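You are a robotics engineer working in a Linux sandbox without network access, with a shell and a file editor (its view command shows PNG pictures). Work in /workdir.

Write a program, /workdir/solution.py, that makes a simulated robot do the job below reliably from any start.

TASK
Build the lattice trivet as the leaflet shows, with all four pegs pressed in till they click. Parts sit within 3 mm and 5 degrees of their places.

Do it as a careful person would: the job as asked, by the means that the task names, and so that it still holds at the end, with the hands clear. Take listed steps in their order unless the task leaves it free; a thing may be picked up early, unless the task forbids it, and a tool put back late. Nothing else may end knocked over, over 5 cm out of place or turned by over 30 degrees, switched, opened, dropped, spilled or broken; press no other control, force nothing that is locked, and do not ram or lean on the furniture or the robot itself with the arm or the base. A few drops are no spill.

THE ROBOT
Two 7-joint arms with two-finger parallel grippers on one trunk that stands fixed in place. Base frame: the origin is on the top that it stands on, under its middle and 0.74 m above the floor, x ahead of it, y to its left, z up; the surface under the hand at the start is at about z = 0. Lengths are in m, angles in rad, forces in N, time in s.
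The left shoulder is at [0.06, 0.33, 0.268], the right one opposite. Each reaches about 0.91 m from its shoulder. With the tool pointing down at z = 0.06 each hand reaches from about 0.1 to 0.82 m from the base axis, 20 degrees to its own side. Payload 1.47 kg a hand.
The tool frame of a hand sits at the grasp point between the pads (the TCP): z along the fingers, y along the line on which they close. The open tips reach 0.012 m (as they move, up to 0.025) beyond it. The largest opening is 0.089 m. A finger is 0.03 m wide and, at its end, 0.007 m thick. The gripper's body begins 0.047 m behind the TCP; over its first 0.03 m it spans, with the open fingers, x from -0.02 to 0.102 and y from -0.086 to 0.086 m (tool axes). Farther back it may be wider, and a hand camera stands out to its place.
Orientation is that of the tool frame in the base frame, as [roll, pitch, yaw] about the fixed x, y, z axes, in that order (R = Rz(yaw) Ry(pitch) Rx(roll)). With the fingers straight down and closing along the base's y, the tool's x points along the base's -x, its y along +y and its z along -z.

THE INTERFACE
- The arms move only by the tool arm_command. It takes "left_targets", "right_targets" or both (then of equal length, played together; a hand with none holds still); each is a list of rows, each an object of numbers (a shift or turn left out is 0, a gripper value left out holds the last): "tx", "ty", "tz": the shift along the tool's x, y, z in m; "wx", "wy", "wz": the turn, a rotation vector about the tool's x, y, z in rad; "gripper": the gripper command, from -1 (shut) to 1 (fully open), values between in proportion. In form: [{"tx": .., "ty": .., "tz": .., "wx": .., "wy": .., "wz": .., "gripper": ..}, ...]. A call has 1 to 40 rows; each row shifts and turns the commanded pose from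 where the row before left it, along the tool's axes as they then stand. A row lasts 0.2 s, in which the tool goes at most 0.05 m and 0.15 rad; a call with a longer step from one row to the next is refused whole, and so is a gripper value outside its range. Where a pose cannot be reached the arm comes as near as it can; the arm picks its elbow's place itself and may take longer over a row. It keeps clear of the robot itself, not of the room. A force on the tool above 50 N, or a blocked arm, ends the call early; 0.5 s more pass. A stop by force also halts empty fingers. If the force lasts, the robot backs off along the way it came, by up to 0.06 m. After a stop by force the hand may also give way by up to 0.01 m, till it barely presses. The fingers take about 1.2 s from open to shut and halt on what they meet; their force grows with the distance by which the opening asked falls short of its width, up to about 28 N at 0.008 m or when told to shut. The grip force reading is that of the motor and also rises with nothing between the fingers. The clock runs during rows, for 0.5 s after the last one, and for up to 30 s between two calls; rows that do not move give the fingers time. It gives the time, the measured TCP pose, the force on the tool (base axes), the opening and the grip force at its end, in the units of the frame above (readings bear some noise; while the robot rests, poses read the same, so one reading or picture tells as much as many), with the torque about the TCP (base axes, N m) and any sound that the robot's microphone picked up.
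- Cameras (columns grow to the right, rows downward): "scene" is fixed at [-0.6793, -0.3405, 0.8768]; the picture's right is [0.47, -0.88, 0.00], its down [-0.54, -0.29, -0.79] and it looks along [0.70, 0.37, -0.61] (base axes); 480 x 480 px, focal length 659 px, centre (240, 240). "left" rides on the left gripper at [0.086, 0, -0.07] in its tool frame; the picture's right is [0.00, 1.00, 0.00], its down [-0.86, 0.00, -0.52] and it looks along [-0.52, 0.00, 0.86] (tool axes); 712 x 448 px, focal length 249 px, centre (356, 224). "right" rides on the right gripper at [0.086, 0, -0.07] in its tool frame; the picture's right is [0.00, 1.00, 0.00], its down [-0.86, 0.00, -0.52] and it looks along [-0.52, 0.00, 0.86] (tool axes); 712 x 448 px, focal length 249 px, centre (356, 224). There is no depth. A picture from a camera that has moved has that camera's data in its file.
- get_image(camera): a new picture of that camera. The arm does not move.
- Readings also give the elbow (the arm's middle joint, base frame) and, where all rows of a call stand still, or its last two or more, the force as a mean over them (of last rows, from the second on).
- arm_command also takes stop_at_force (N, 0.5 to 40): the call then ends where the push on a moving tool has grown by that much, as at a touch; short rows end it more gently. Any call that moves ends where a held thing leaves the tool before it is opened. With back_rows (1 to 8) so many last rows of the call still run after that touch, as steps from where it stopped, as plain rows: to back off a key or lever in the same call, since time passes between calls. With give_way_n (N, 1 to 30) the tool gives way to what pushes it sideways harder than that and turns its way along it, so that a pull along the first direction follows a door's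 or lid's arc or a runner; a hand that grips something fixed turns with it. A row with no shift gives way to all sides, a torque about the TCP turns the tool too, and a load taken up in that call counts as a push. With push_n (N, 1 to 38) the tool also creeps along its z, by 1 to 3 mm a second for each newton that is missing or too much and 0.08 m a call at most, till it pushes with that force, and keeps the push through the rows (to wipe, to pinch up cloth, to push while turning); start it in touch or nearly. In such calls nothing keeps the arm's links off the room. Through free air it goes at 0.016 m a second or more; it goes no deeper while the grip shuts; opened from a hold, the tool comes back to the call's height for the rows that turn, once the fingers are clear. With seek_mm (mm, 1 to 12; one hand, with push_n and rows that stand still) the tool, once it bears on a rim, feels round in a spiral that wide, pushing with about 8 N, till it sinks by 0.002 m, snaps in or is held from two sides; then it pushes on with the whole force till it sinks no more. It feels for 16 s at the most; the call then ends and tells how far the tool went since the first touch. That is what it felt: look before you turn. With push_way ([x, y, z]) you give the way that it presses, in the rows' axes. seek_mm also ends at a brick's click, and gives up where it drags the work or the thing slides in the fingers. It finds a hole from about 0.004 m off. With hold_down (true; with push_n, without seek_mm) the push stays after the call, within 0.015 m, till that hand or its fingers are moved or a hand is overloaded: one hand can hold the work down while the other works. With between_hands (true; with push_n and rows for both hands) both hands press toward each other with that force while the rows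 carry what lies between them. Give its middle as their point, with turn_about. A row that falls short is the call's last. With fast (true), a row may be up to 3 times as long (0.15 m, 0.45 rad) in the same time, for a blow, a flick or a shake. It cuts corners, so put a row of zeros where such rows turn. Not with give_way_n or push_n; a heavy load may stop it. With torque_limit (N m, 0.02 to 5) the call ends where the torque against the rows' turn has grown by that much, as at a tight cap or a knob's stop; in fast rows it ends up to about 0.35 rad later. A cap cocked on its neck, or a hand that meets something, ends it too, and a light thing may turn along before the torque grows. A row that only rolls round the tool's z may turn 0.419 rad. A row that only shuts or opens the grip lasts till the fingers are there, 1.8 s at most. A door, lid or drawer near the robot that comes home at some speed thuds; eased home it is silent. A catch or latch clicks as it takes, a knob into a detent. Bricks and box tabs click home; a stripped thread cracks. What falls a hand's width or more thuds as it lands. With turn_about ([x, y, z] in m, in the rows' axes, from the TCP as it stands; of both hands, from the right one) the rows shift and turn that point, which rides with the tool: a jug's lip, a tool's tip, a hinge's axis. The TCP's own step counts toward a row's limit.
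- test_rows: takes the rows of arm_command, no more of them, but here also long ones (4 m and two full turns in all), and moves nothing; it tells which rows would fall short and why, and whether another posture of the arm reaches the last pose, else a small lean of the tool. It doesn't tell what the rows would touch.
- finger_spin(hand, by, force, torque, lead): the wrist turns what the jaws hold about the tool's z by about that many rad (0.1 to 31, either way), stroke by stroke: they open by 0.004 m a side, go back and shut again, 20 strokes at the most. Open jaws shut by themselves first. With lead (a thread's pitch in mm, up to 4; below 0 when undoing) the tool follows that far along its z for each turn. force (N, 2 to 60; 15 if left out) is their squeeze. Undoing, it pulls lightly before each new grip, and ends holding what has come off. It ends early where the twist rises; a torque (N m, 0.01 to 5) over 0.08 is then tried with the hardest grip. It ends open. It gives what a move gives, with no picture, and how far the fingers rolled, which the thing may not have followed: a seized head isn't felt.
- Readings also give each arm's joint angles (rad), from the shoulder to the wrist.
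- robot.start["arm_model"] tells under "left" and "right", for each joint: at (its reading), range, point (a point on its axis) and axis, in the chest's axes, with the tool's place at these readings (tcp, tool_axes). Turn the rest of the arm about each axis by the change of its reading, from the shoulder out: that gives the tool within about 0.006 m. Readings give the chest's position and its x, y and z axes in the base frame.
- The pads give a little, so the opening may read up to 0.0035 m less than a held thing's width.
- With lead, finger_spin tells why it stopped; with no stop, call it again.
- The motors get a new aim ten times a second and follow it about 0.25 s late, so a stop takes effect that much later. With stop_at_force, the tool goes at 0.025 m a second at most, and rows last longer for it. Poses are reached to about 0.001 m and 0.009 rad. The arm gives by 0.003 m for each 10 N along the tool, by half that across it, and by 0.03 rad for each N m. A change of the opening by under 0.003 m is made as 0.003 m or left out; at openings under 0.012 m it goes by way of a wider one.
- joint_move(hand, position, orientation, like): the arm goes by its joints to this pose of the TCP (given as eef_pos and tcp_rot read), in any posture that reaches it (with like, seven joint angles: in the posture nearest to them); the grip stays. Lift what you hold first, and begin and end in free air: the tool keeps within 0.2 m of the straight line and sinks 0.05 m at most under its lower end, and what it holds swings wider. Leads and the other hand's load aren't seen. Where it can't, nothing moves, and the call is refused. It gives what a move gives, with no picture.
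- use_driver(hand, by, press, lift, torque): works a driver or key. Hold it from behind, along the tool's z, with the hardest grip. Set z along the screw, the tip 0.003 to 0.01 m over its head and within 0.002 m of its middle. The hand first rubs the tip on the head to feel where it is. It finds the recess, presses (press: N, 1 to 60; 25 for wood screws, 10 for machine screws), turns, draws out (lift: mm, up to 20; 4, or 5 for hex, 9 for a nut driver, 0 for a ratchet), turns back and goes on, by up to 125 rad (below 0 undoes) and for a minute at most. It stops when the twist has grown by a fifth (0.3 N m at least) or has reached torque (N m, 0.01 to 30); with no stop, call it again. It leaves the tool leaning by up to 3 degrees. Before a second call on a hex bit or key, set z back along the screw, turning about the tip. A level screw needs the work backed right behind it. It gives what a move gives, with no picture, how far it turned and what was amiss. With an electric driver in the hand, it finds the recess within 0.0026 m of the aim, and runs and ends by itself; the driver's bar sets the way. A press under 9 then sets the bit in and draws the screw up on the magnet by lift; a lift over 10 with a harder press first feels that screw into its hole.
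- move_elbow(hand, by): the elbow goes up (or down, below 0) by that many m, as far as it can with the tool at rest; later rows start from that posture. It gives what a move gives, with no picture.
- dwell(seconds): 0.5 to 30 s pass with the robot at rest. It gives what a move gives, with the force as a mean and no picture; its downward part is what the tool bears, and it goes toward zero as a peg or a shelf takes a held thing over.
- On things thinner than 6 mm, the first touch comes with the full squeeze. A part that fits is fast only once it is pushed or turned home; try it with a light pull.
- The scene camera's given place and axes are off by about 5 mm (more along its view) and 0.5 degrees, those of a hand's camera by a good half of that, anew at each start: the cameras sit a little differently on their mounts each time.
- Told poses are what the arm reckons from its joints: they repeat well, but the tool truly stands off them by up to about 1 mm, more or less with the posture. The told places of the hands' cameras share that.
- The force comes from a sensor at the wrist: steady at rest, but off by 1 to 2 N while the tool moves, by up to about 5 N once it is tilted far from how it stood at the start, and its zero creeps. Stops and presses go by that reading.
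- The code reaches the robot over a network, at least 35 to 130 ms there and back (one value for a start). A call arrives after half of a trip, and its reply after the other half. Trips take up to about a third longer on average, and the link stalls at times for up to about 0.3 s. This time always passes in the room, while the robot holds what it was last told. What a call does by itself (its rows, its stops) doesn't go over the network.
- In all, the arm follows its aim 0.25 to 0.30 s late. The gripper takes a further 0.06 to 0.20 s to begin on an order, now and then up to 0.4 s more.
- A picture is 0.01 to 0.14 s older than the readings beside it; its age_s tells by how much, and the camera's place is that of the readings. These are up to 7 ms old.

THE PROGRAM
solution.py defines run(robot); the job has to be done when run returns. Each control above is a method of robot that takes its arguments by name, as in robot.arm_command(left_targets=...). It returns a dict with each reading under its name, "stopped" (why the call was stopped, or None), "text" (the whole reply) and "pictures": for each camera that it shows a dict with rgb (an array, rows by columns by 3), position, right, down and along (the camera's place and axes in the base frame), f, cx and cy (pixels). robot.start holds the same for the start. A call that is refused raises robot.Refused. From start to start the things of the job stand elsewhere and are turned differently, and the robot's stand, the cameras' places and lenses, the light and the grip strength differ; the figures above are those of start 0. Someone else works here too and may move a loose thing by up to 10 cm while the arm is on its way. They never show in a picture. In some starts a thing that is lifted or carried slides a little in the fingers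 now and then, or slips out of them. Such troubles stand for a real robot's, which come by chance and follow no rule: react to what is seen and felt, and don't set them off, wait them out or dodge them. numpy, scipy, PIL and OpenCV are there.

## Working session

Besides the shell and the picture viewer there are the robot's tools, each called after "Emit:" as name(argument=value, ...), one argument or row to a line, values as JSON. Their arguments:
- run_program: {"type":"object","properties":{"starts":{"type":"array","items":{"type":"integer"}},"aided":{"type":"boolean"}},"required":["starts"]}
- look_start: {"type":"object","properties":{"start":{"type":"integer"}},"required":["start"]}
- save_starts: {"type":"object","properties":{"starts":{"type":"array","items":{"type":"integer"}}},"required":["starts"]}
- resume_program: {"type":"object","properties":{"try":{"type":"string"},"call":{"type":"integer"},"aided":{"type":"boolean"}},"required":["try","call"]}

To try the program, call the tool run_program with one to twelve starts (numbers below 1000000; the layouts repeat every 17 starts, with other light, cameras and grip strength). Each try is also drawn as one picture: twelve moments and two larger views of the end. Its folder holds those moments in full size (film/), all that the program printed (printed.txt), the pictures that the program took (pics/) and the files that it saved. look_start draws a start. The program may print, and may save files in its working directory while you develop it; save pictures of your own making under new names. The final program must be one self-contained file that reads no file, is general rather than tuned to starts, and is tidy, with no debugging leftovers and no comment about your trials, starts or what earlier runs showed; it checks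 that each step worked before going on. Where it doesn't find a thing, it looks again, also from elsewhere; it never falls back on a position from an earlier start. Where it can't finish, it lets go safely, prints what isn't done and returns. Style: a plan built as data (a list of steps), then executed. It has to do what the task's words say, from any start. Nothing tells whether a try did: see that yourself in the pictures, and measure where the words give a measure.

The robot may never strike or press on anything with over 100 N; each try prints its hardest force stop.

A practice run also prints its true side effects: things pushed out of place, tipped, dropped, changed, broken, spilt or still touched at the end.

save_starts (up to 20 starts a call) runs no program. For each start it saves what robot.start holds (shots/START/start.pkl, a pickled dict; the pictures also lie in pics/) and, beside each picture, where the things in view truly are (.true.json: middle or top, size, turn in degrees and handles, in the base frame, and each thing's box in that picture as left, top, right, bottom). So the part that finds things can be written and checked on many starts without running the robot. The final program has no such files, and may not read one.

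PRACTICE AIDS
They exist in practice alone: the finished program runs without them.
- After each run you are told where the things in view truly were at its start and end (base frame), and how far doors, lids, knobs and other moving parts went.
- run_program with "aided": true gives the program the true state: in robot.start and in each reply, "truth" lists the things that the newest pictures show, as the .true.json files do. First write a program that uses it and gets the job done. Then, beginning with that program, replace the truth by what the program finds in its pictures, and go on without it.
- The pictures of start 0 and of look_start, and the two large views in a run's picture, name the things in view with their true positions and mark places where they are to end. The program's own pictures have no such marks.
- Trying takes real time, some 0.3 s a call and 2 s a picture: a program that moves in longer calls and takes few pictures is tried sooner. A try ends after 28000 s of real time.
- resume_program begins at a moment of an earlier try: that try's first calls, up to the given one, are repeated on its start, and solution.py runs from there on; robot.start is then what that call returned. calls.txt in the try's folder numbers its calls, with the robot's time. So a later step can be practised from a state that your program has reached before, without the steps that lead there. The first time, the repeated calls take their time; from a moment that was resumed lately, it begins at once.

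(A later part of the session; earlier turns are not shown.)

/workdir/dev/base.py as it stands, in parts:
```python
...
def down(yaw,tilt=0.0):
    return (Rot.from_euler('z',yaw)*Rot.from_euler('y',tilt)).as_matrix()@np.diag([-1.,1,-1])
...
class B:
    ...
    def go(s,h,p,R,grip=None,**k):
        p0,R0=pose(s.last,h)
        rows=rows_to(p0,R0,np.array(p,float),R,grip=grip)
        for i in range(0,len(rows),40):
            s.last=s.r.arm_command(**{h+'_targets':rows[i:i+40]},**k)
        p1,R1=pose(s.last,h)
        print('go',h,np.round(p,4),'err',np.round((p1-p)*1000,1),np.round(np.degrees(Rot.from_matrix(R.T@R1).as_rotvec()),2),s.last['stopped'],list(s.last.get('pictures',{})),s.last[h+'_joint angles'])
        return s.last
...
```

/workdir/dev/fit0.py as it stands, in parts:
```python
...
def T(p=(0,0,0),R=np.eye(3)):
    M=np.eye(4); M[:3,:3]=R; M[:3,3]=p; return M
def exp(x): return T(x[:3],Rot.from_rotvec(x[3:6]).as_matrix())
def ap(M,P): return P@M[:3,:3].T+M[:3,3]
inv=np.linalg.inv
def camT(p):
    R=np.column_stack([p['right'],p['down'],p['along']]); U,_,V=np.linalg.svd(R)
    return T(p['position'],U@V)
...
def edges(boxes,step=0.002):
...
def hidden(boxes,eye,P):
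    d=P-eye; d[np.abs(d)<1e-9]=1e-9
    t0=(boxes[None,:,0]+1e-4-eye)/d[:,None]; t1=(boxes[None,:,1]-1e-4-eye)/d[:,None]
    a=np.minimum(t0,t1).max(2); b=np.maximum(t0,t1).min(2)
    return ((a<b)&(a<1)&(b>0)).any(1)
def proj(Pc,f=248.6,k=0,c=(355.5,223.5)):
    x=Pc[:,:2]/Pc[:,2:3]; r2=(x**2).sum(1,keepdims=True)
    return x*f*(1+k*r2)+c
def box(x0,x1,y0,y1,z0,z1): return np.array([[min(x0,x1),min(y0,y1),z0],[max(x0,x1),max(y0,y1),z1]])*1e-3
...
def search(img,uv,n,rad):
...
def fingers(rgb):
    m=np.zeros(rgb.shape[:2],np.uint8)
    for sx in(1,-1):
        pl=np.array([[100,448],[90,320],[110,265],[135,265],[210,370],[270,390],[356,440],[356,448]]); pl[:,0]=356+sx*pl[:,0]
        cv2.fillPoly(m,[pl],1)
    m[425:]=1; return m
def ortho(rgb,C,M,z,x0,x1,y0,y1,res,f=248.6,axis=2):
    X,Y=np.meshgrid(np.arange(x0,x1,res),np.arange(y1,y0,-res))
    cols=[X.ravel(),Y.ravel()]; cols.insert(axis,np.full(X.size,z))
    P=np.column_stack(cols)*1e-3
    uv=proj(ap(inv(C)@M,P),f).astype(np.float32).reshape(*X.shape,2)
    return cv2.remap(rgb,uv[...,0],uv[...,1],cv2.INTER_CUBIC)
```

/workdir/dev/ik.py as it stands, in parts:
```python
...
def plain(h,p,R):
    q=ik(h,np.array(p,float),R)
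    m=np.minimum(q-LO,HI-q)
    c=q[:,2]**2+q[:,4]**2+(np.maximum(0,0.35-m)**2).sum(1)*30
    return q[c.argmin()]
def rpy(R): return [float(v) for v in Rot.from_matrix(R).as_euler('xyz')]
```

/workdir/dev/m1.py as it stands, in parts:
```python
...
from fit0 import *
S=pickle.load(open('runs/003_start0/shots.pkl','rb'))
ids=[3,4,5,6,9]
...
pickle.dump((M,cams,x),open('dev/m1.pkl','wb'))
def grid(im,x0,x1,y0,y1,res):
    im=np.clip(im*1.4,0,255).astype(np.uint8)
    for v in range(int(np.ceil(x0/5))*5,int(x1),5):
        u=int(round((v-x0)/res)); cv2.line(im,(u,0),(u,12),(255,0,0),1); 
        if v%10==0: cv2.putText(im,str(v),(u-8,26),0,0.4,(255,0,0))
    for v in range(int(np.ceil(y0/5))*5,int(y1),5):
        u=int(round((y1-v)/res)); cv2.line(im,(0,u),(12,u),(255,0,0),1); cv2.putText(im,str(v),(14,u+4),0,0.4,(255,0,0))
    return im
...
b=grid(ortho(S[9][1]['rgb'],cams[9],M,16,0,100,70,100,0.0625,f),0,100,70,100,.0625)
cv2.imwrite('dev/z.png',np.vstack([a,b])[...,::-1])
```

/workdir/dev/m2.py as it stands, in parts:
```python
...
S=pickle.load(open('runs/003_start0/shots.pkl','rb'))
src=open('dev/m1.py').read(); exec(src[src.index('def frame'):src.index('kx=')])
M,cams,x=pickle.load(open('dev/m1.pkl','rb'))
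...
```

Emit:
run_program(
  starts=[0],
)

```text
start 0: the program ran to its end; ended at 78 s after 74 calls; force stops 0; side effects: none; picture: runs/005_start0/film.png
truly, at the start (base frame, m): trivet frame middle [0.303, 0.162, 0.013], turned -138.0 degrees; dark slat middle [0.516, 0.17, 0.01], turned -47.0 degrees; pale slat middle [0.271, -0.001, 0.01], turned -49.0 degrees; dark slat middle [0.486, 0.256, 0.01], turned -50.0 degrees; pale slat middle [0.138, 0.049, 0.01], turned -45.0 degrees; dark slat middle [0.518, 0.296, 0.01], turned -47.0 degrees; pale slat middle [0.244, -0.115, 0.01], turned -37.0 degrees; dark slat middle [0.503, 0.383, 0.01], turned -54.0 degrees; pale slat middle [0.18, -0.13, 0.01], turned -33.0 degrees; keeper bar middle [0.54, 0.444, 0.005], turned -44.0 degrees; keeper bar middle [0.081, -0.166, 0.005], turned -68.0 degrees; black peg middle [0.46, 0.095, 0.019], turned -142.0 degrees; black peg middle [0.421, 0.065, 0.019], turned -142.0 degrees; black peg middle [0.382, 0.034, 0.019], turned -142.0 degrees; black peg middle [0.342, 0.003, 0.019], turned -142.0 degrees; lattice trivet leaflet middle [0.553, -0.078, 0.133], turned -135.0 degrees
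truly, at the end (base frame, m): trivet frame middle [0.303, 0.162, 0.013], turned -138.0 degrees; dark slat middle [0.516, 0.17, 0.01], turned -47.0 degrees; pale slat middle [0.271, -0.001, 0.01], turned -49.0 degrees; dark slat middle [0.486, 0.256, 0.01], turned -50.0 degrees; pale slat middle [0.138, 0.049, 0.01], turned -45.0 degrees; dark slat middle [0.518, 0.296, 0.01], turned -47.0 degrees; pale slat middle [0.244, -0.115, 0.01], turned -37.0 degrees; dark slat middle [0.503, 0.383, 0.01], turned -54.0 degrees; pale slat middle [0.18, -0.13, 0.01], turned -33.0 degrees; keeper bar middle [0.54, 0.444, 0.005], turned -44.0 degrees; keeper bar middle [0.081, -0.166, 0.005], turned -68.0 degrees; black peg middle [0.46, 0.095, 0.019], turned -142.0 degrees; black peg middle [0.421, 0.065, 0.019], turned -142.0 degrees; black peg middle [0.382, 0.034, 0.019], turned -142.0 degrees; black peg middle [0.342, 0.003, 0.019], turned -142.0 degrees; peg block middle [0.401, 0.049, 0.009], turned -142.0 degrees
] [0.09 0.11 0.06] None [] [0.532, -0.157, 0.082, 2.864, 0.024, 0.435, 1.321]
grip -0.5    61.1 [ 0.1 -0.6 39.7] [1.6 2.  1. ] [0.0, -0.1, 0.1] 0.0221 0.0 None [0.532, -0.161, 0.08, 2.868, 0.024, 0.436, 1.319]
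go left [0.303 0.162 0.035] err [ 0.4 -0.9 -0.2] [0.21 0.11 0.06] None [] [0.531, -0.133, 0.084, 2.864, 0.023, 0.412, 1.325]
touch        64.1 [-0.2  1.1 54.9] [3.6 2.  1. ] [0.2, 0.1, 1.2] 0.0221 0.1 stopped in row 7 (left hand): the force on the tool changed by as much as was asked; the commanded pose now lies on the row's line, as far along as the tool got [0.527, -0.089, 0.086, 2.866, 0.016, 0.367, 1.328]
dwell        65.2 [-0.2  1.  54.9] [1.6 2.  1. ] [0.2, 0.2, 0.7] 0.0221 0.0 None [0.527, -0.089, 0.086, 2.866, 0.016, 0.367, 1.328]
go left [0.303 0.162 0.04 ] err [0.  0.5 0.1] [-0.03 -0.23  0.17] None [] [0.531, -0.159, 0.079, 2.868, 0.038, 0.433, 1.304]
grip -0.7    67.1 [-0.1 -0.5 40.2] [-0.6 -5.   2. ] [0.3, 0.0, 0.0] 0.0131 0.1 None [0.532, -0.159, 0.079, 2.869, 0.042, 0.431, 1.302]
go left [0.303 0.162 0.035] err [0.  0.  0.2] [-0.21  0.17  0.12] None [] [0.527, -0.138, 0.087, 2.871, 0.024, 0.405, 1.321]
touch        70.1 [ 0.2  0.3 54.8] [-1.6  2.   2. ] [0.4, 0.1, 1.0] 0.0131 0.0 stopped in row 7 (left hand): the force on the tool changed by as much as was asked; the commanded pose now lies on the row's line, as far along as the tool got [0.522, -0.093, 0.089, 2.871, 0.017, 0.36, 1.325]
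dwell        71.2 [ 0.1  0.2 54.8] [-3.6  3.   2. ] [0.3, 0.0, 0.5] 0.0131 0.1 None [0.522, -0.093, 0.089, 2.873, 0.017, 0.358, 1.325]
go left [0.303 0.162 0.04 ] err [-0.1  0.1  0. ] [ 0.21 -0.12 -0.4 ] None [] [0.525, -0.157, 0.087, 2.866, 0.035, 0.436, 1.319]
grip -1      73.3 [-0.1  0.  40. ] [ 1.6 -2.  -5. ] [0.2, -0.2, 0.0] 0.0 21.2 None [0.525, -0.157, 0.087, 2.866, 0.035, 0.436, 1.319]
go left [0.303 0.162 0.035] err [ 0.1 -0.1 -0.1] [ 0.09 -0.11  0.23] None [] [0.524, -0.134, 0.087, 2.868, 0.031, 0.41, 1.312]
touch        76.4 [ 0.1 -0.  55.9] [ 1.6 -2.   4. ] [0.3, 0.1, 1.7] 0.0 22.0 stopped in row 7 (left hand): the force on the tool changed by as much as was asked; the commanded pose now lies on the row's line, as far along as the tool got [0.52, -0.087, 0.091, 2.868, 0.024, 0.363, 1.318]
dwell        77.5 [ 0.1 -0.  55.9] [ 1.6 -2.   4. ] [0.3, -0.2, 0.8] 0.0 22.0 None [0.52, -0.087, 0.091, 2.868, 0.024, 0.361, 1.316]
go left [0.303 0.162 0.04 ] err [0.2 0.1 0.1] [ 0.03 -0.   -0.28] None [] [0.522, -0.159, 0.091, 2.868, 0.035, 0.431, 1.318]
```

```bash
cd /workdir; cat $(ls -d runs/* | tail -1)/printed.txt | cut -c1-260 | grep -v '^right_\|^chest'
```

```text
go right [ 0.35 -0.33  0.36] err [ 0.2  0.2 -0.3] [ 0.02 -0.   -0.09] None [] [0.311, -0.648, -0.206, 2.217, -0.124, 1.562, -2.995]
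[ 0.62847326 -0.58885564 -0.02160698  2.65321646 -0.01362699  1.07716275
  1.35      ]
time: 8.3
left_eef_pos: [0.3026, 0.1624, 0.1997]
left_tcp_rot: [3.14, -0.003, 0.733]
left_wrist_force: [0.4, 0.2, 0.0]
left_wrist_torque: [-0.03, 0.06, -0.01]
left_finger_gap: 0.0888
left_gripper_force: 0.0
left_joint angles: [0.581, -0.593, 0.023, 2.656, 0.012, 1.075, 1.328]
left_elbow: [-0.0409, 0.395, 0.54]
jm           8.3 [-0.  -0.6  0.3] [-1.6  3.   0. ] [0.4, 0.2, 0.0] 0.0888 0.0 None [0.581, -0.593, 0.023, 2.656, 0.012, 1.075, 1.328]
go left [0.303 0.162 0.08 ] err [-0.1 -0.3  0.2] [0.32 0.   0.  ] None [] [0.564, -0.311, 0.047, 2.84, 0.023, 0.618, 1.323]
go           9.6 [-0.3  0.2 -0.2] [5.6 0.  0. ] [0.3, -0.1, -0.1] 0.0888 0.0 None [0.564, -0.311, 0.047, 2.84, 0.023, 0.618, 1.323]
dwell        10.7 [-0.4  0.2 -0.2] [3.6 0.  2. ] [0.3, -0.2, 0.0] 0.0888 0.0 None [0.565, -0.312, 0.047, 2.841, 0.023, 0.614, 1.323]
{'tx': 0}    11.6 [-0.4  0.2 -0.2] [3.6 0.  2. ] [0.0, -0.1, 0.1] 0.0888 0.1 None [0.565, -0.312, 0.047, 2.841, 0.023, 0.614, 1.323]
{'ty': 0.0003} 12.6 [-0.4  0.2 -0.2] [3.6 0.  2. ] [0.3, 0.0, -0.1] 0.0888 0.1 None [0.565, -0.312, 0.047, 2.841, 0.023, 0.614, 1.323]
{'ty': 0.0003} 13.4 [-0.6  1.2 -0.3] [3.6 0.  2. ] [0.1, 0.0, -0.2] 0.0888 0.1 None [0.565, -0.309, 0.049, 2.838, 0.023, 0.614, 1.325]
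{'ty': 0.0003} 14.3 [-0.7  1.  -0.2] [3.6 0.  2. ] [0.3, 0.0, 0.0] 0.0888 0.1 None [0.565, -0.309, 0.049, 2.84, 0.023, 0.614, 1.325]
{'ty': 0.0003} 15.1 [-0.6  1.1 -0.2] [3.6 0.  2. ] [0.2, 0.0, 0.1] 0.0888 0.0 None [0.565, -0.309, 0.049, 2.84, 0.023, 0.614, 1.325]
{'ty': 0.0003} 16.0 [-0.8  2.2 -0.2] [3.6 0.  0. ] [-0.1, 0.1, -0.2] 0.0888 0.1 None [0.565, -0.305, 0.049, 2.836, 0.023, 0.614, 1.326]
{'ty': 0.0003} 16.8 [-0.8  2.1 -0.1] [3.6 0.  2. ] [0.2, 0.1, -0.1] 0.0888 0.2 None [0.565, -0.305, 0.049, 2.836, 0.023, 0.614, 1.325]
{'ty': 0.0003} 17.7 [-0.8  2.1 -0.1] [3.6 0.  2. ] [0.1, -0.2, 0.1] 0.0888 0.0 None [0.565, -0.305, 0.049, 2.836, 0.023, 0.614, 1.325]
{'ty': 0.0003} 18.6 [-0.   3.2 -0.1] [3.6 0.  0. ] [0.1, 0.1, -0.1] 0.0888 0.1 None [0.564, -0.3, 0.049, 2.831, 0.023, 0.613, 1.325]
{'ty': -0.0005} 19.4 [0.3 2.4 0. ] [3.6 0.  0. ] [0.4, 0.2, -0.1] 0.0888 0.0 None [0.564, -0.304, 0.047, 2.834, 0.023, 0.613, 1.323]
{'ty': -0.0005} 20.2 [-1.   2.1  0.1] [3.6 2.  2. ] [0.3, 0.2, -0.2] 0.0888 0.1 None [0.565, -0.305, 0.049, 2.836, 0.023, 0.613, 1.325]
{'ty': -0.0005} 21.1 [-0.4  1.   0.1] [3.6 0.  0. ] [0.3, 0.0, 0.1] 0.0888 0.0 None [0.564, -0.309, 0.049, 2.84, 0.023, 0.614, 1.323]
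{'ty': -0.0005} 22.0 [-0.4  1.1  0. ] [3.6 0.  2. ] [0.2, 0.0, 0.0] 0.0888 0.0 None [0.564, -0.309, 0.049, 2.84, 0.023, 0.614, 1.325]
{'ty': -0.0004} 22.8 [-0.2 -0.1  0.1] [3.6 0.  0. ] [0.4, 0.2, 0.1] 0.0888 0.1 None [0.564, -0.312, 0.047, 2.843, 0.023, 0.614, 1.323]
{'ty': 0.003} 23.7 [-0.   3.5 -0.1] [3.6 2.  2. ] [0.3, 0.0, -0.2] 0.0888 0.0 None [0.564, -0.298, 0.049, 2.831, 0.023, 0.613, 1.325]
{'ty': -0.003} 24.5 [-0.5 -0.3  0.4] [3.6 0.  2. ] [0.4, 0.0, -0.1] 0.0888 0.1 None [0.564, -0.312, 0.049, 2.843, 0.023, 0.613, 1.321]
{'wz': 0.004} 25.5 [-0.5 -0.   0.2] [3.6 0.  2. ] [0.2, 0.1, -0.1] 0.0888 0.0 None [0.564, -0.312, 0.049, 2.843, 0.023, 0.614, 1.323]
{'wz': 0.004} 26.3 [-0.5 -0.   0.3] [ 3.6  0.  11. ] [0.4, 0.0, -0.1] 0.0888 0.1 None [0.564, -0.312, 0.047, 2.843, 0.023, 0.614, 1.314]
{'wz': 0.004} 27.2 [-0.6 -0.1  0.3] [ 3.6  0.  11. ] [0.2, 0.0, 0.1] 0.0888 0.1 None [0.564, -0.312, 0.047, 2.843, 0.023, 0.614, 1.314]
{'wz': 0.004} 28.0 [-0.4 -0.2 -0.8] [ 3.6  0.  19. ] [0.3, -0.1, 0.0] 0.0888 0.2 None [0.565, -0.316, 0.045, 2.841, 0.023, 0.618, 1.306]
{'wz': -0.004} 28.9 [-0.3  0.2  0.3] [3.6 0.  9. ] [0.2, -0.1, 0.4] 0.0888 0.1 None [0.564, -0.312, 0.047, 2.843, 0.023, 0.613, 1.314]
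{'wz': -0.004} 29.7 [-0.3  0.2  0.2] [ 3.6  0.  11. ] [0.3, -0.1, 0.2] 0.0888 0.1 None [0.564, -0.312, 0.047, 2.843, 0.023, 0.613, 1.314]
{'wz': -0.004} 30.6 [-0.3  0.2  0.2] [ 3.6  0.  11. ] [0.1, -0.3, 0.1] 0.0888 0.0 None [0.564, -0.312, 0.047, 2.843, 0.023, 0.613, 1.314]
{'wz': -0.004} 31.4 [-0.2  0.1 -1. ] [1.6 0.  0. ] [0.1, 0.0, 0.1] 0.0888 0.0 None [0.562, -0.316, 0.049, 2.841, 0.024, 0.618, 1.321]
{'tz': 0.005} 32.3 [-0.6  0.5  4.7] [3.6 0.  2. ] [0.3, -0.2, 0.4] 0.0888 0.0 None [0.562, -0.295, 0.051, 2.845, 0.024, 0.593, 1.323]
{'tz': -0.005} 33.1 [-0.3  0.1 -0.7] [1.6 0.  2. ] [0.1, -0.1, 0.1] 0.0888 0.0 None [0.562, -0.314, 0.051, 2.841, 0.024, 0.616, 1.321]
{'tz': 0.002} 34.0 [-0.2  0.1  1.5] [3.6 0.  2. ] [0.3, 0.0, 0.0] 0.0888 0.1 None [0.56, -0.305, 0.051, 2.843, 0.024, 0.607, 1.321]
{'tz': -0.002} 34.8 [-0.1  0.  -0.5] [1.6 2.  2. ] [0.0, -0.2, 0.0] 0.0888 0.0 None [0.56, -0.314, 0.051, 2.841, 0.024, 0.616, 1.321]
{'tz': 0.01} 35.7 [-0.1  0.6  9.7] [3.6 0.  2. ] [0.5, -0.1, 0.2] 0.0888 0.0 None [0.559, -0.276, 0.054, 2.848, 0.024, 0.571, 1.321]
{'tz': -0.01} 36.5 [-0.7  0.3 -0.3] [1.6 2.  2. ] [0.1, -0.3, 0.0] 0.0888 0.0 None [0.559, -0.314, 0.054, 2.843, 0.026, 0.614, 1.321]
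{'tx': 0.01} 37.4 [9.3 0.6 0. ] [3.6 0.  0. ] [0.2, -0.3, 0.1] 0.0888 0.1 None [0.543, -0.302, 0.037, 2.833, 0.017, 0.613, 1.295]
{'tx': -0.01} 38.2 [-0.8  0.3  0. ] [3.6 2.  2. ] [0.5, -0.1, 0.3] 0.0888 0.0 None [0.557, -0.312, 0.058, 2.841, 0.026, 0.614, 1.321]
{'tx': 0.003} 39.1 [2.7 0.1 0. ] [3.6 0.  0. ] [0.0, -0.2, 0.4] 0.0888 0.1 None [0.552, -0.311, 0.051, 2.84, 0.024, 0.614, 1.311]
{'tx': -0.003} 40.0 [-0.5  0.2  0. ] [3.6 2.  2. ] [0.4, -0.2, 0.0] 0.0888 0.2 None [0.557, -0.312, 0.058, 2.841, 0.028, 0.614, 1.321]
grip 1       40.8 [-0.3  0.2  0. ] [3.6 0.  2. ] [0.4, -0.5, 0.2] 0.0888 0.0 None [0.557, -0.312, 0.058, 2.841, 0.028, 0.614, 1.319]
go left [0.303 0.162 0.035] err [ 0.5 -0.5  0.4] [ 0.03 -0.23  0.12] None [] [0.548, -0.136, 0.063, 2.866, 0.03, 0.41, 1.314]
touch        45.4 [ 0.   0.3 67.8] [ 0.6 -2.   2. ] [0.3, 0.0, 0.8] 0.0888 0.8 stopped in row 14 (left hand): the force on the tool changed by as much as was asked; the commanded pose now lies on the row's line, as far along as the tool got [0.541, -0.031, 0.0
time: 45.4
left_eef_pos: [0.3032, 0.1618, 0.0122]
left_tcp_rot: [-3.141, 0.002, 0.731]
left_wrist_force: [0.3, 0.0, 0.8]
left_wrist_torque: [0.02, 0.07, 0.02]
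left_finger_gap: 0.0888
left_gripper_force: 0.8
left_joint angles: [0.541, -0.031, 0.066, 2.869, 0.016, 0.305, 1.325]
left_elbow: [0.0948, 0.3051, 0.5631]
left joints allow a turn about the tool's z of: [4.363, -1.745]
stopped in row 14 (left hand): the force on the tool changed by as much as was asked; the commanded pose now lies on the row's line, as far along as the tool got
dwell        46.5 [ 0.   0.3 67.8] [ 0.6 -2.   2. ] [0.4, 0.1, 0.6] 0.0888 0.2 None [0.541, -0.031, 0.066, 2.869, 0.016, 0.305, 1.323]
go left [0.303 0.162 0.04 ] err [-0.3 -0.3 -0.5] [-0.09 -0.11 -0.4 ] None [] [0.543, -0.157, 0.07, 2.869, 0.033, 0.428, 1.321]
grip 0       48.9 [-0.3  0.  40.5] [-1.6 -2.  -5. ] [0.1, -0.2, 0.1] 0.044 0.2 None [0.541, -0.155, 0.07, 2.869, 0.031, 0.426, 1.321]
go left [0.303 0.162 0.035] err [ 0.1 -0.3  0.6] [-0.15 -0.11  0.17] None [] [0.541, -0.138, 0.07, 2.869, 0.03, 0.408, 1.312]
touch        52.1 [ 0.1  0.2 56.4] [-0.6 -2.   2. ] [0.1, 0.0, 0.7] 0.044 0.3 stopped in row 8 (left hand): the force on the tool changed by as much as was asked; the commanded pose now lies on the row's line, as far along as the tool got [0.536, -0.086, 0.073
dwell        53.2 [ 0.1  0.3 56.4] [-2.6 -2.   3. ] [0.3, 0.0, 0.5] 0.044 0.1 None [0.536, -0.086, 0.073, 2.871, 0.024, 0.354, 1.316]
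go left [0.303 0.162 0.04 ] err [0.2 0.2 0.1] [ 0.09  0.11 -0.4 ] None [] [0.534, -0.157, 0.077, 2.866, 0.024, 0.435, 1.328]
grip -0.3    55.1 [ 0.3 -0.3 40.1] [3.6 2.  2. ] [0.4, 0.0, 0.0] 0.0312 0.1 None [0.534, -0.157, 0.077, 2.866, 0.024, 0.435, 1.319]
go left [0.303 0.162 0.035] err [-0.7  0.   0.3] [-0.32  0.   -0.4 ] None [] [0.536, -0.141, 0.077, 2.875, 0.033, 0.403, 1.323]
touch        58.2 [-0.1 -0.1 55.2] [-5.6  0.  -7. ] [0.4, -0.2, 0.7] 0.0312 0.0 stopped in row 7 (left hand): the force on the tool changed by as much as was asked; the commanded pose now lies on the row's line, as far along as the tool got [0.532, -0.093, 0.0
dwell        59.3 [-0.2 -0.2 55.2] [-5.6  0.  -7. ] [0.2, -0.3, 0.8] 0.0312 0.0 None [0.532, -0.093, 0.079, 2.875, 0.026, 0.354, 1.326]
go left [0.303 0.162 0.04 ] err [ 0.1 -0.7  0.2] [0.09 0.11 0.06] None [] [0.532, -0.157, 0.082, 2.864, 0.024, 0.435, 1.321]
grip -0.5    61.1 [ 0.1 -0.6 39.7] [1.6 2.  1. ] [0.0, -0.1, 0.1] 0.0221 0.0 None [0.532, -0.161, 0.08, 2.868, 0.024, 0.436, 1.319]
go left [0.303 0.162 0.035] err [ 0.4 -0.9 -0.2] [0.21 0.11 0.06] None [] [0.531, -0.133, 0.084, 2.864, 0.023, 0.412, 1.325]
touch        64.1 [-0.2  1.1 54.9] [3.6 2.  1. ] [0.2, 0.1, 1.2] 0.0221 0.1 stopped in row 7 (left hand): the force on the tool changed by as much as was asked; the commanded pose now lies on the row's line, as far along as the tool got [0.527, -0.089, 0.086, 
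dwell        65.2 [-0.2  1.  54.9] [1.6 2.  1. ] [0.2, 0.2, 0.7] 0.0221 0.0 None [0.527, -0.089, 0.086, 2.866, 0.016, 0.367, 1.328]
go left [0.303 0.162 0.04 ] err [0.  0.5 0.1] [-0.03 -0.23  0.17] None [] [0.531, -0.159, 0.079, 2.868, 0.038, 0.433, 1.304]
grip -0.7    67.1 [-0.1 -0.5 40.2] [-0.6 -5.   2. ] [0.3, 0.0, 0.0] 0.0131 0.1 None [0.532, -0.159, 0.079, 2.869, 0.042, 0.431, 1.302]
go left [0.303 0.162 0.035] err [0.  0.  0.2] [-0.21  0.17  0.12] None [] [0.527, -0.138, 0.087, 2.871, 0.024, 0.405, 1.321]
touch        70.1 [ 0.2  0.3 54.8] [-1.6  2.   2. ] [0.4, 0.1, 1.0] 0.0131 0.0 stopped in row 7 (left hand): the force on the tool changed by as much as was asked; the commanded pose now lies on the row's line, as far along as the tool got [0.522, -0.093, 0.08
dwell        71.2 [ 0.1  0.2 54.8] [-3.6  3.   2. ] [0.3, 0.0, 0.5] 0.0131 0.1 None [0.522, -0.093, 0.089, 2.873, 0.017, 0.358, 1.325]
go left [0.303 0.162 0.04 ] err [-0.1  0.1  0. ] [ 0.21 -0.12 -0.4 ] None [] [0.525, -0.157, 0.087, 2.866, 0.035, 0.436, 1.319]
grip -1      73.3 [-0.1  0.  40. ] [ 1.6 -2.  -5. ] [0.2, -0.2, 0.0] 0.0 21.2 None [0.525, -0.157, 0.087, 2.866, 0.035, 0.436, 1.319]
go left [0.303 0.162 0.035] err [ 0.1 -0.1 -0.1] [ 0.09 -0.11  0.23] None [] [0.524, -0.134, 0.087, 2.868, 0.031, 0.41, 1.312]
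touch        76.4 [ 0.1 -0.  55.9] [ 1.6 -2.   4. ] [0.3, 0.1, 1.7] 0.0 22.0 stopped in row 7 (left hand): the force on the tool changed by as much as was asked; the commanded pose now lies on the row's line, as far along as the tool got [0.52, -0.087, 0.091, 
dwell        77.5 [ 0.1 -0.  55.9] [ 1.6 -2.   4. ] [0.3, -0.2, 0.8] 0.0 22.0 None [0.52, -0.087, 0.091, 2.868, 0.024, 0.361, 1.316]
go left [0.303 0.162 0.04 ] err [0.2 0.1 0.1] [ 0.03 -0.   -0.28] None [] [0.522, -0.159, 0.091, 2.868, 0.035, 0.431, 1.318]
```

```bash
cd /workdir; cat > dev/m3.py <<'E'
import sys; sys.path.insert(0,'dev')
from fit0 import *
np.set_printoptions(precision=2,suppress=True,linewidth=150)
S=pickle.load(open('runs/003_start0/shots.pkl','rb'))
src=open('dev/m1.py').read(); exec(src[src.index('def grid'):src.index('Mr=')])
E=exp(np.array([-0.6,0,4.6,4.8,-10.4,8.6])*1e-3)
c=(np.arange(4)-1.5)*32; e=np.r_[-86.5,np.c_[c-4.9,c+4.9].ravel(),86.5].reshape(-1,2)
dark=np.array([box(-86.5,86.5,-4.5,4.5,0,10)]+[box(a,b,-4.5,4.5,0,20) for a,b in e])
pale=np.array([box(-77,77,-4.5,4.5,10,20)]+[box(a,b,-4.5,4.5,0,10) for a,b in e])
keeper=np.array([box(-95,95,-8.5,8.5,0,10)])
block=np.array([box(-100,100,-16,16,0,18)])
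def fit(i,F,xy,yaw):
    P,D=edges(F)
    rgb=S[i][1]['rgb']; img=gaussian_filter(rgb.astype(np.float32),(0.6,0.6,0)); L=np.log(img+8); ch=np.dstack([L[...,0]-L[...,2]]*3)*100
    C=camT(S[i][1])@E; y=np.zeros(6)
    M=T([*xy,0],Rot.from_euler('z',yaw,degrees=True).as_matrix()); A0=inv(C)@M
    for rad in(10,8,6,4,3,2,2,1.5):
        A=A0@exp(y)
        uv=proj(ap(A,P)); d=proj(ap(A,P+D*1e-4))-uv; d/=np.linalg.norm(d,axis=1,keepdims=True); n=np.c_[-d[:,1],d[:,0]]
        ok=~hidden(F,inv(A)[:3,3],P)&(uv[:,0]>5)&(uv[:,0]<706)&(uv[:,1]>5)&(uv[:,1]<442)&(ap(A,P)[:,2]>0.02)
        ok[ok]&=fingers(rgb)[uv[ok,1].astype(int),uv[ok,0].astype(int)]==0
        off,g=search(ch if rad>3 else img,uv[ok],n[ok],rad); good=g>8
        p,q,n=P[ok][good],(uv[ok]+off[:,None]*n[ok])[good],n[ok][good]
        o=least_squares(lambda y:np.r_[((proj(ap(A0@exp(y),p))-q)*n).sum(1),y[3:5]*100],y,loss='soft_l1',f_scale=rad/8,x_scale=1e-3); y=o.x
    print(i,y*1e3,np.median(np.abs(o.fun)))
    return rgb,C,M@exp(y)
r=0.125; ims=[]
rgb,C,M=fit(8,dark,(0.503,0.383),-54); ims.append(grid(ortho(rgb,C,M,20,-100,100,-12,12,r),-100,100,-12,12,r))
rgb,C,M=fit(7,dark,(0.516,0.17),-47); ims.append(grid(ortho(rgb,C,M,20,-100,100,-12,12,r),-100,100,-12,12,r))
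rgb,C,M=fit(3,dark,(0.486,0.256),-50); ims.append(grid(ortho(rgb,C,M,-4.5,-100,100,-4,26,r,axis=1),-100,100,-4,26,r))
rgb,C,M=fit(8,keeper,(0.54,0.444),-44); ims.append(grid(ortho(rgb,C,M,10,-100,100,-12,12,r),-100,100,-12,12,r))
rgb,C,M=fit(3,pale,(0.138,0.049),-45); ims.append(grid(ortho(rgb,C,M,20,-100,100,-12,12,r),-100,100,-12,12,r))
rgb,C,M=fit(9,pale,(0.271,-0.001),-49); ims.append(grid(ortho(rgb,C,M,4.5,-100,100,-4,26,r,axis=1),-100,100,-4,26,r))
rgb,C,M=fit(6,block,(0.401,0.049),-142); ims.append(grid(ortho(rgb,C,M,34,-100,100,-14,14,r),-100,100,-14,14,r))
cv2.imwrite('dev/z.png',np.vstack(ims)[...,::-1])
E
python3 dev/m3.py
```

```text
8 [ -2.16   0.27  -0.1    4.02  -1.83 -19.5 ] 0.14361618001708648
7 [ -0.53   0.56  -0.19  17.94  -3.34 -12.34] 0.17865479511255397
3 [  0.41   1.19  -1.81  12.    -1.28 -13.  ] 0.1651247951818653
8 [  7.35  -5.24  11.88 588.38  -0.28 -11.2 ] 0.12375459126376234
3 [-3.47  1.1   1.25  1.24 -0.14 -8.12] 0.18876536748269127
9 [ -2.13   1.46   0.36   4.4    1.82 -14.77] 0.08794131892077846
6 [ 1.29  0.63 -0.61  8.24  4.19 -9.78] 0.08084830176966841
```

View /workdir/dev/z.png

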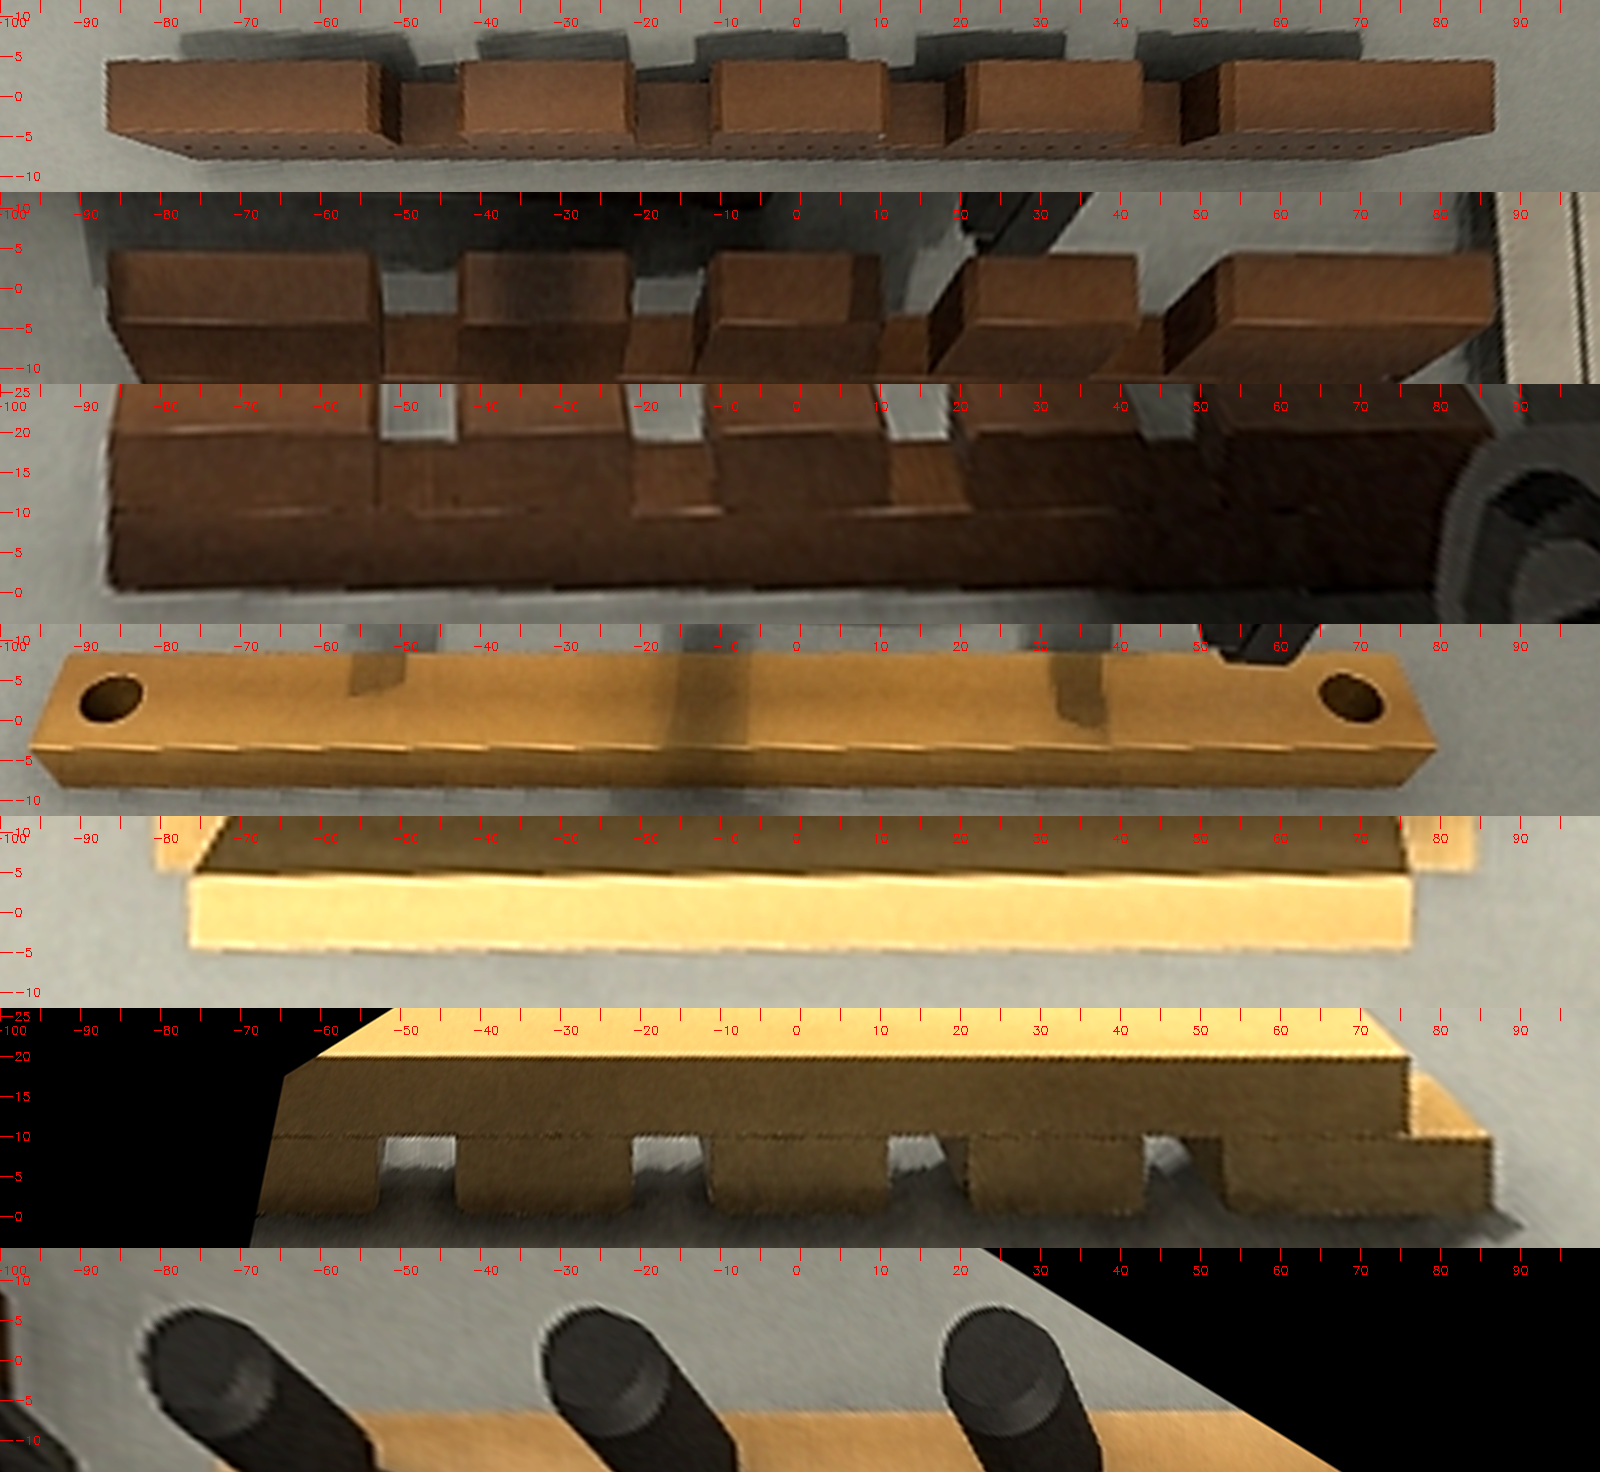

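```bash
cd /workdir; cat dev/base.py dev/ik.py > solution.py; cat >> solution.py <<'E'
def run(robot):
    b=B(robot); rad=np.radians
    b.go('right',[0.35,-0.33,0.36],down(0))
    pr=np.array([0.303,0.162,0.2]); Rr=down(rad(-138))
    q=plain('left',pr,Rr)
    b.last=robot.joint_move(hand='left',position=list(pr),orientation=rpy(Rr),like=list(q))
    b.go('left',[0.303,0.162,0.06],Rr)
    log=[]; c=np.zeros(4)
    def mv(tag,d,n=1,**k):
        d=np.array(d,float); t=(Rr@Rot.from_rotvec([0,0,c[3]]).as_matrix()).T@d[:3]/n
        r=robot.arm_command(left_targets=[dict(tx=t[0],ty=t[1],tz=t[2],wz=d[3]/n)]*n,**k); c[:]+=d
        log.append((tag,c.copy(),r['left_eef_pos'],r['left_tcp_rot'],r['left_joint angles'],r['time']))
    for i in range(20): mv('x',[0.0002,0,0,0])
    for i in range(20): mv('x',[-0.0002,0,0,0])
    for i in range(15): mv('y',[0,0.0003,0,0])
    for i in range(20): mv('z',[0,0,-0.0005,0])
    for i in range(12): mv('w',[0,0,0,0.002])
    for i in range(12): mv('Z',[0,0,0.004*(-1)**i,0])
    for i in range(12): mv('S',[0,0,0.004*(-1)**i,0],4,stop_at_force=3)
    for i in range(12): mv('G',[0,0,0.004*(-1)**i,0],4,give_way_n=3)
    pickle.dump(log,open('log.pkl','wb'))
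E
```

```text
(no output)
```

Emit:
run_program(
  starts=[0],
  aided=true,
)

```text
start 0: the program ran to its end; ended at 130 s after 126 calls; force stops 0; side effects: none; picture: runs/006_start0/film.png
truly, at the start (base frame, m): trivet frame middle [0.303, 0.162, 0.013], turned -138.0 degrees; dark slat middle [0.516, 0.17, 0.01], turned -47.0 degrees; pale slat middle [0.271, -0.001, 0.01], turned -49.0 degrees; dark slat middle [0.486, 0.256, 0.01], turned -50.0 degrees; pale slat middle [0.138, 0.049, 0.01], turned -45.0 degrees; dark slat middle [0.518, 0.296, 0.01], turned -47.0 degrees; pale slat middle [0.244, -0.115, 0.01], turned -37.0 degrees; dark slat middle [0.503, 0.383, 0.01], turned -54.0 degrees; pale slat middle [0.18, -0.13, 0.01], turned -33.0 degrees; keeper bar middle [0.54, 0.444, 0.005], turned -44.0 degrees; keeper bar middle [0.081, -0.166, 0.005], turned -68.0 degrees; black peg middle [0.46, 0.095, 0.019], turned -142.0 degrees; black peg middle [0.421, 0.065, 0.019], turned -142.0 degrees; black peg middle [0.382, 0.034, 0.019], turned -142.0 degrees; black peg middle [0.342, 0.003, 0.019], turned -142.0 degrees; lattice trivet leaflet middle [0.553, -0.078, 0.133], turned -135.0 degrees
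truly, at the end (base frame, m): trivet frame middle [0.303, 0.162, 0.013], turned -138.0 degrees; dark slat middle [0.516, 0.17, 0.01], turned -47.0 degrees; pale slat middle [0.271, -0.001, 0.01], turned -49.0 degrees; dark slat middle [0.486, 0.256, 0.01], turned -50.0 degrees; pale slat middle [0.138, 0.049, 0.01], turned -45.0 degrees; dark slat middle [0.518, 0.296, 0.01], turned -47.0 degrees; pale slat middle [0.244, -0.115, 0.01], turned -37.0 degrees; dark slat middle [0.503, 0.383, 0.01], turned -54.0 degrees; pale slat middle [0.18, -0.13, 0.01], turned -33.0 degrees; keeper bar middle [0.54, 0.444, 0.005], turned -44.0 degrees; keeper bar middle [0.081, -0.166, 0.005], turned -68.0 degrees; black peg middle [0.46, 0.095, 0.019], turned -142.0 degrees; black peg middle [0.421, 0.065, 0.019], turned -142.0 degrees; black peg middle [0.382, 0.034, 0.019], turned -142.0 degrees; black peg middle [0.342, 0.003, 0.019], turned -142.0 degrees; peg block middle [0.401, 0.049, 0.009], turned -142.0 degrees
go right [ 0.35 -0.33  0.36] err [ 0.2  0.2 -0.3] [ 0.02 -0.   -0.09] None [] [0.311, -0.648, -0.206, 2.217, -0.124, 1.562, -2.995]
go left [0.303 0.162 0.06 ] err [-0.4 -0.6  0.5] [ 0.21 -0.17  0.12] None [] [0.564, -0.239, 0.047, 2.855, 0.03, 0.529, 1.316]
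```

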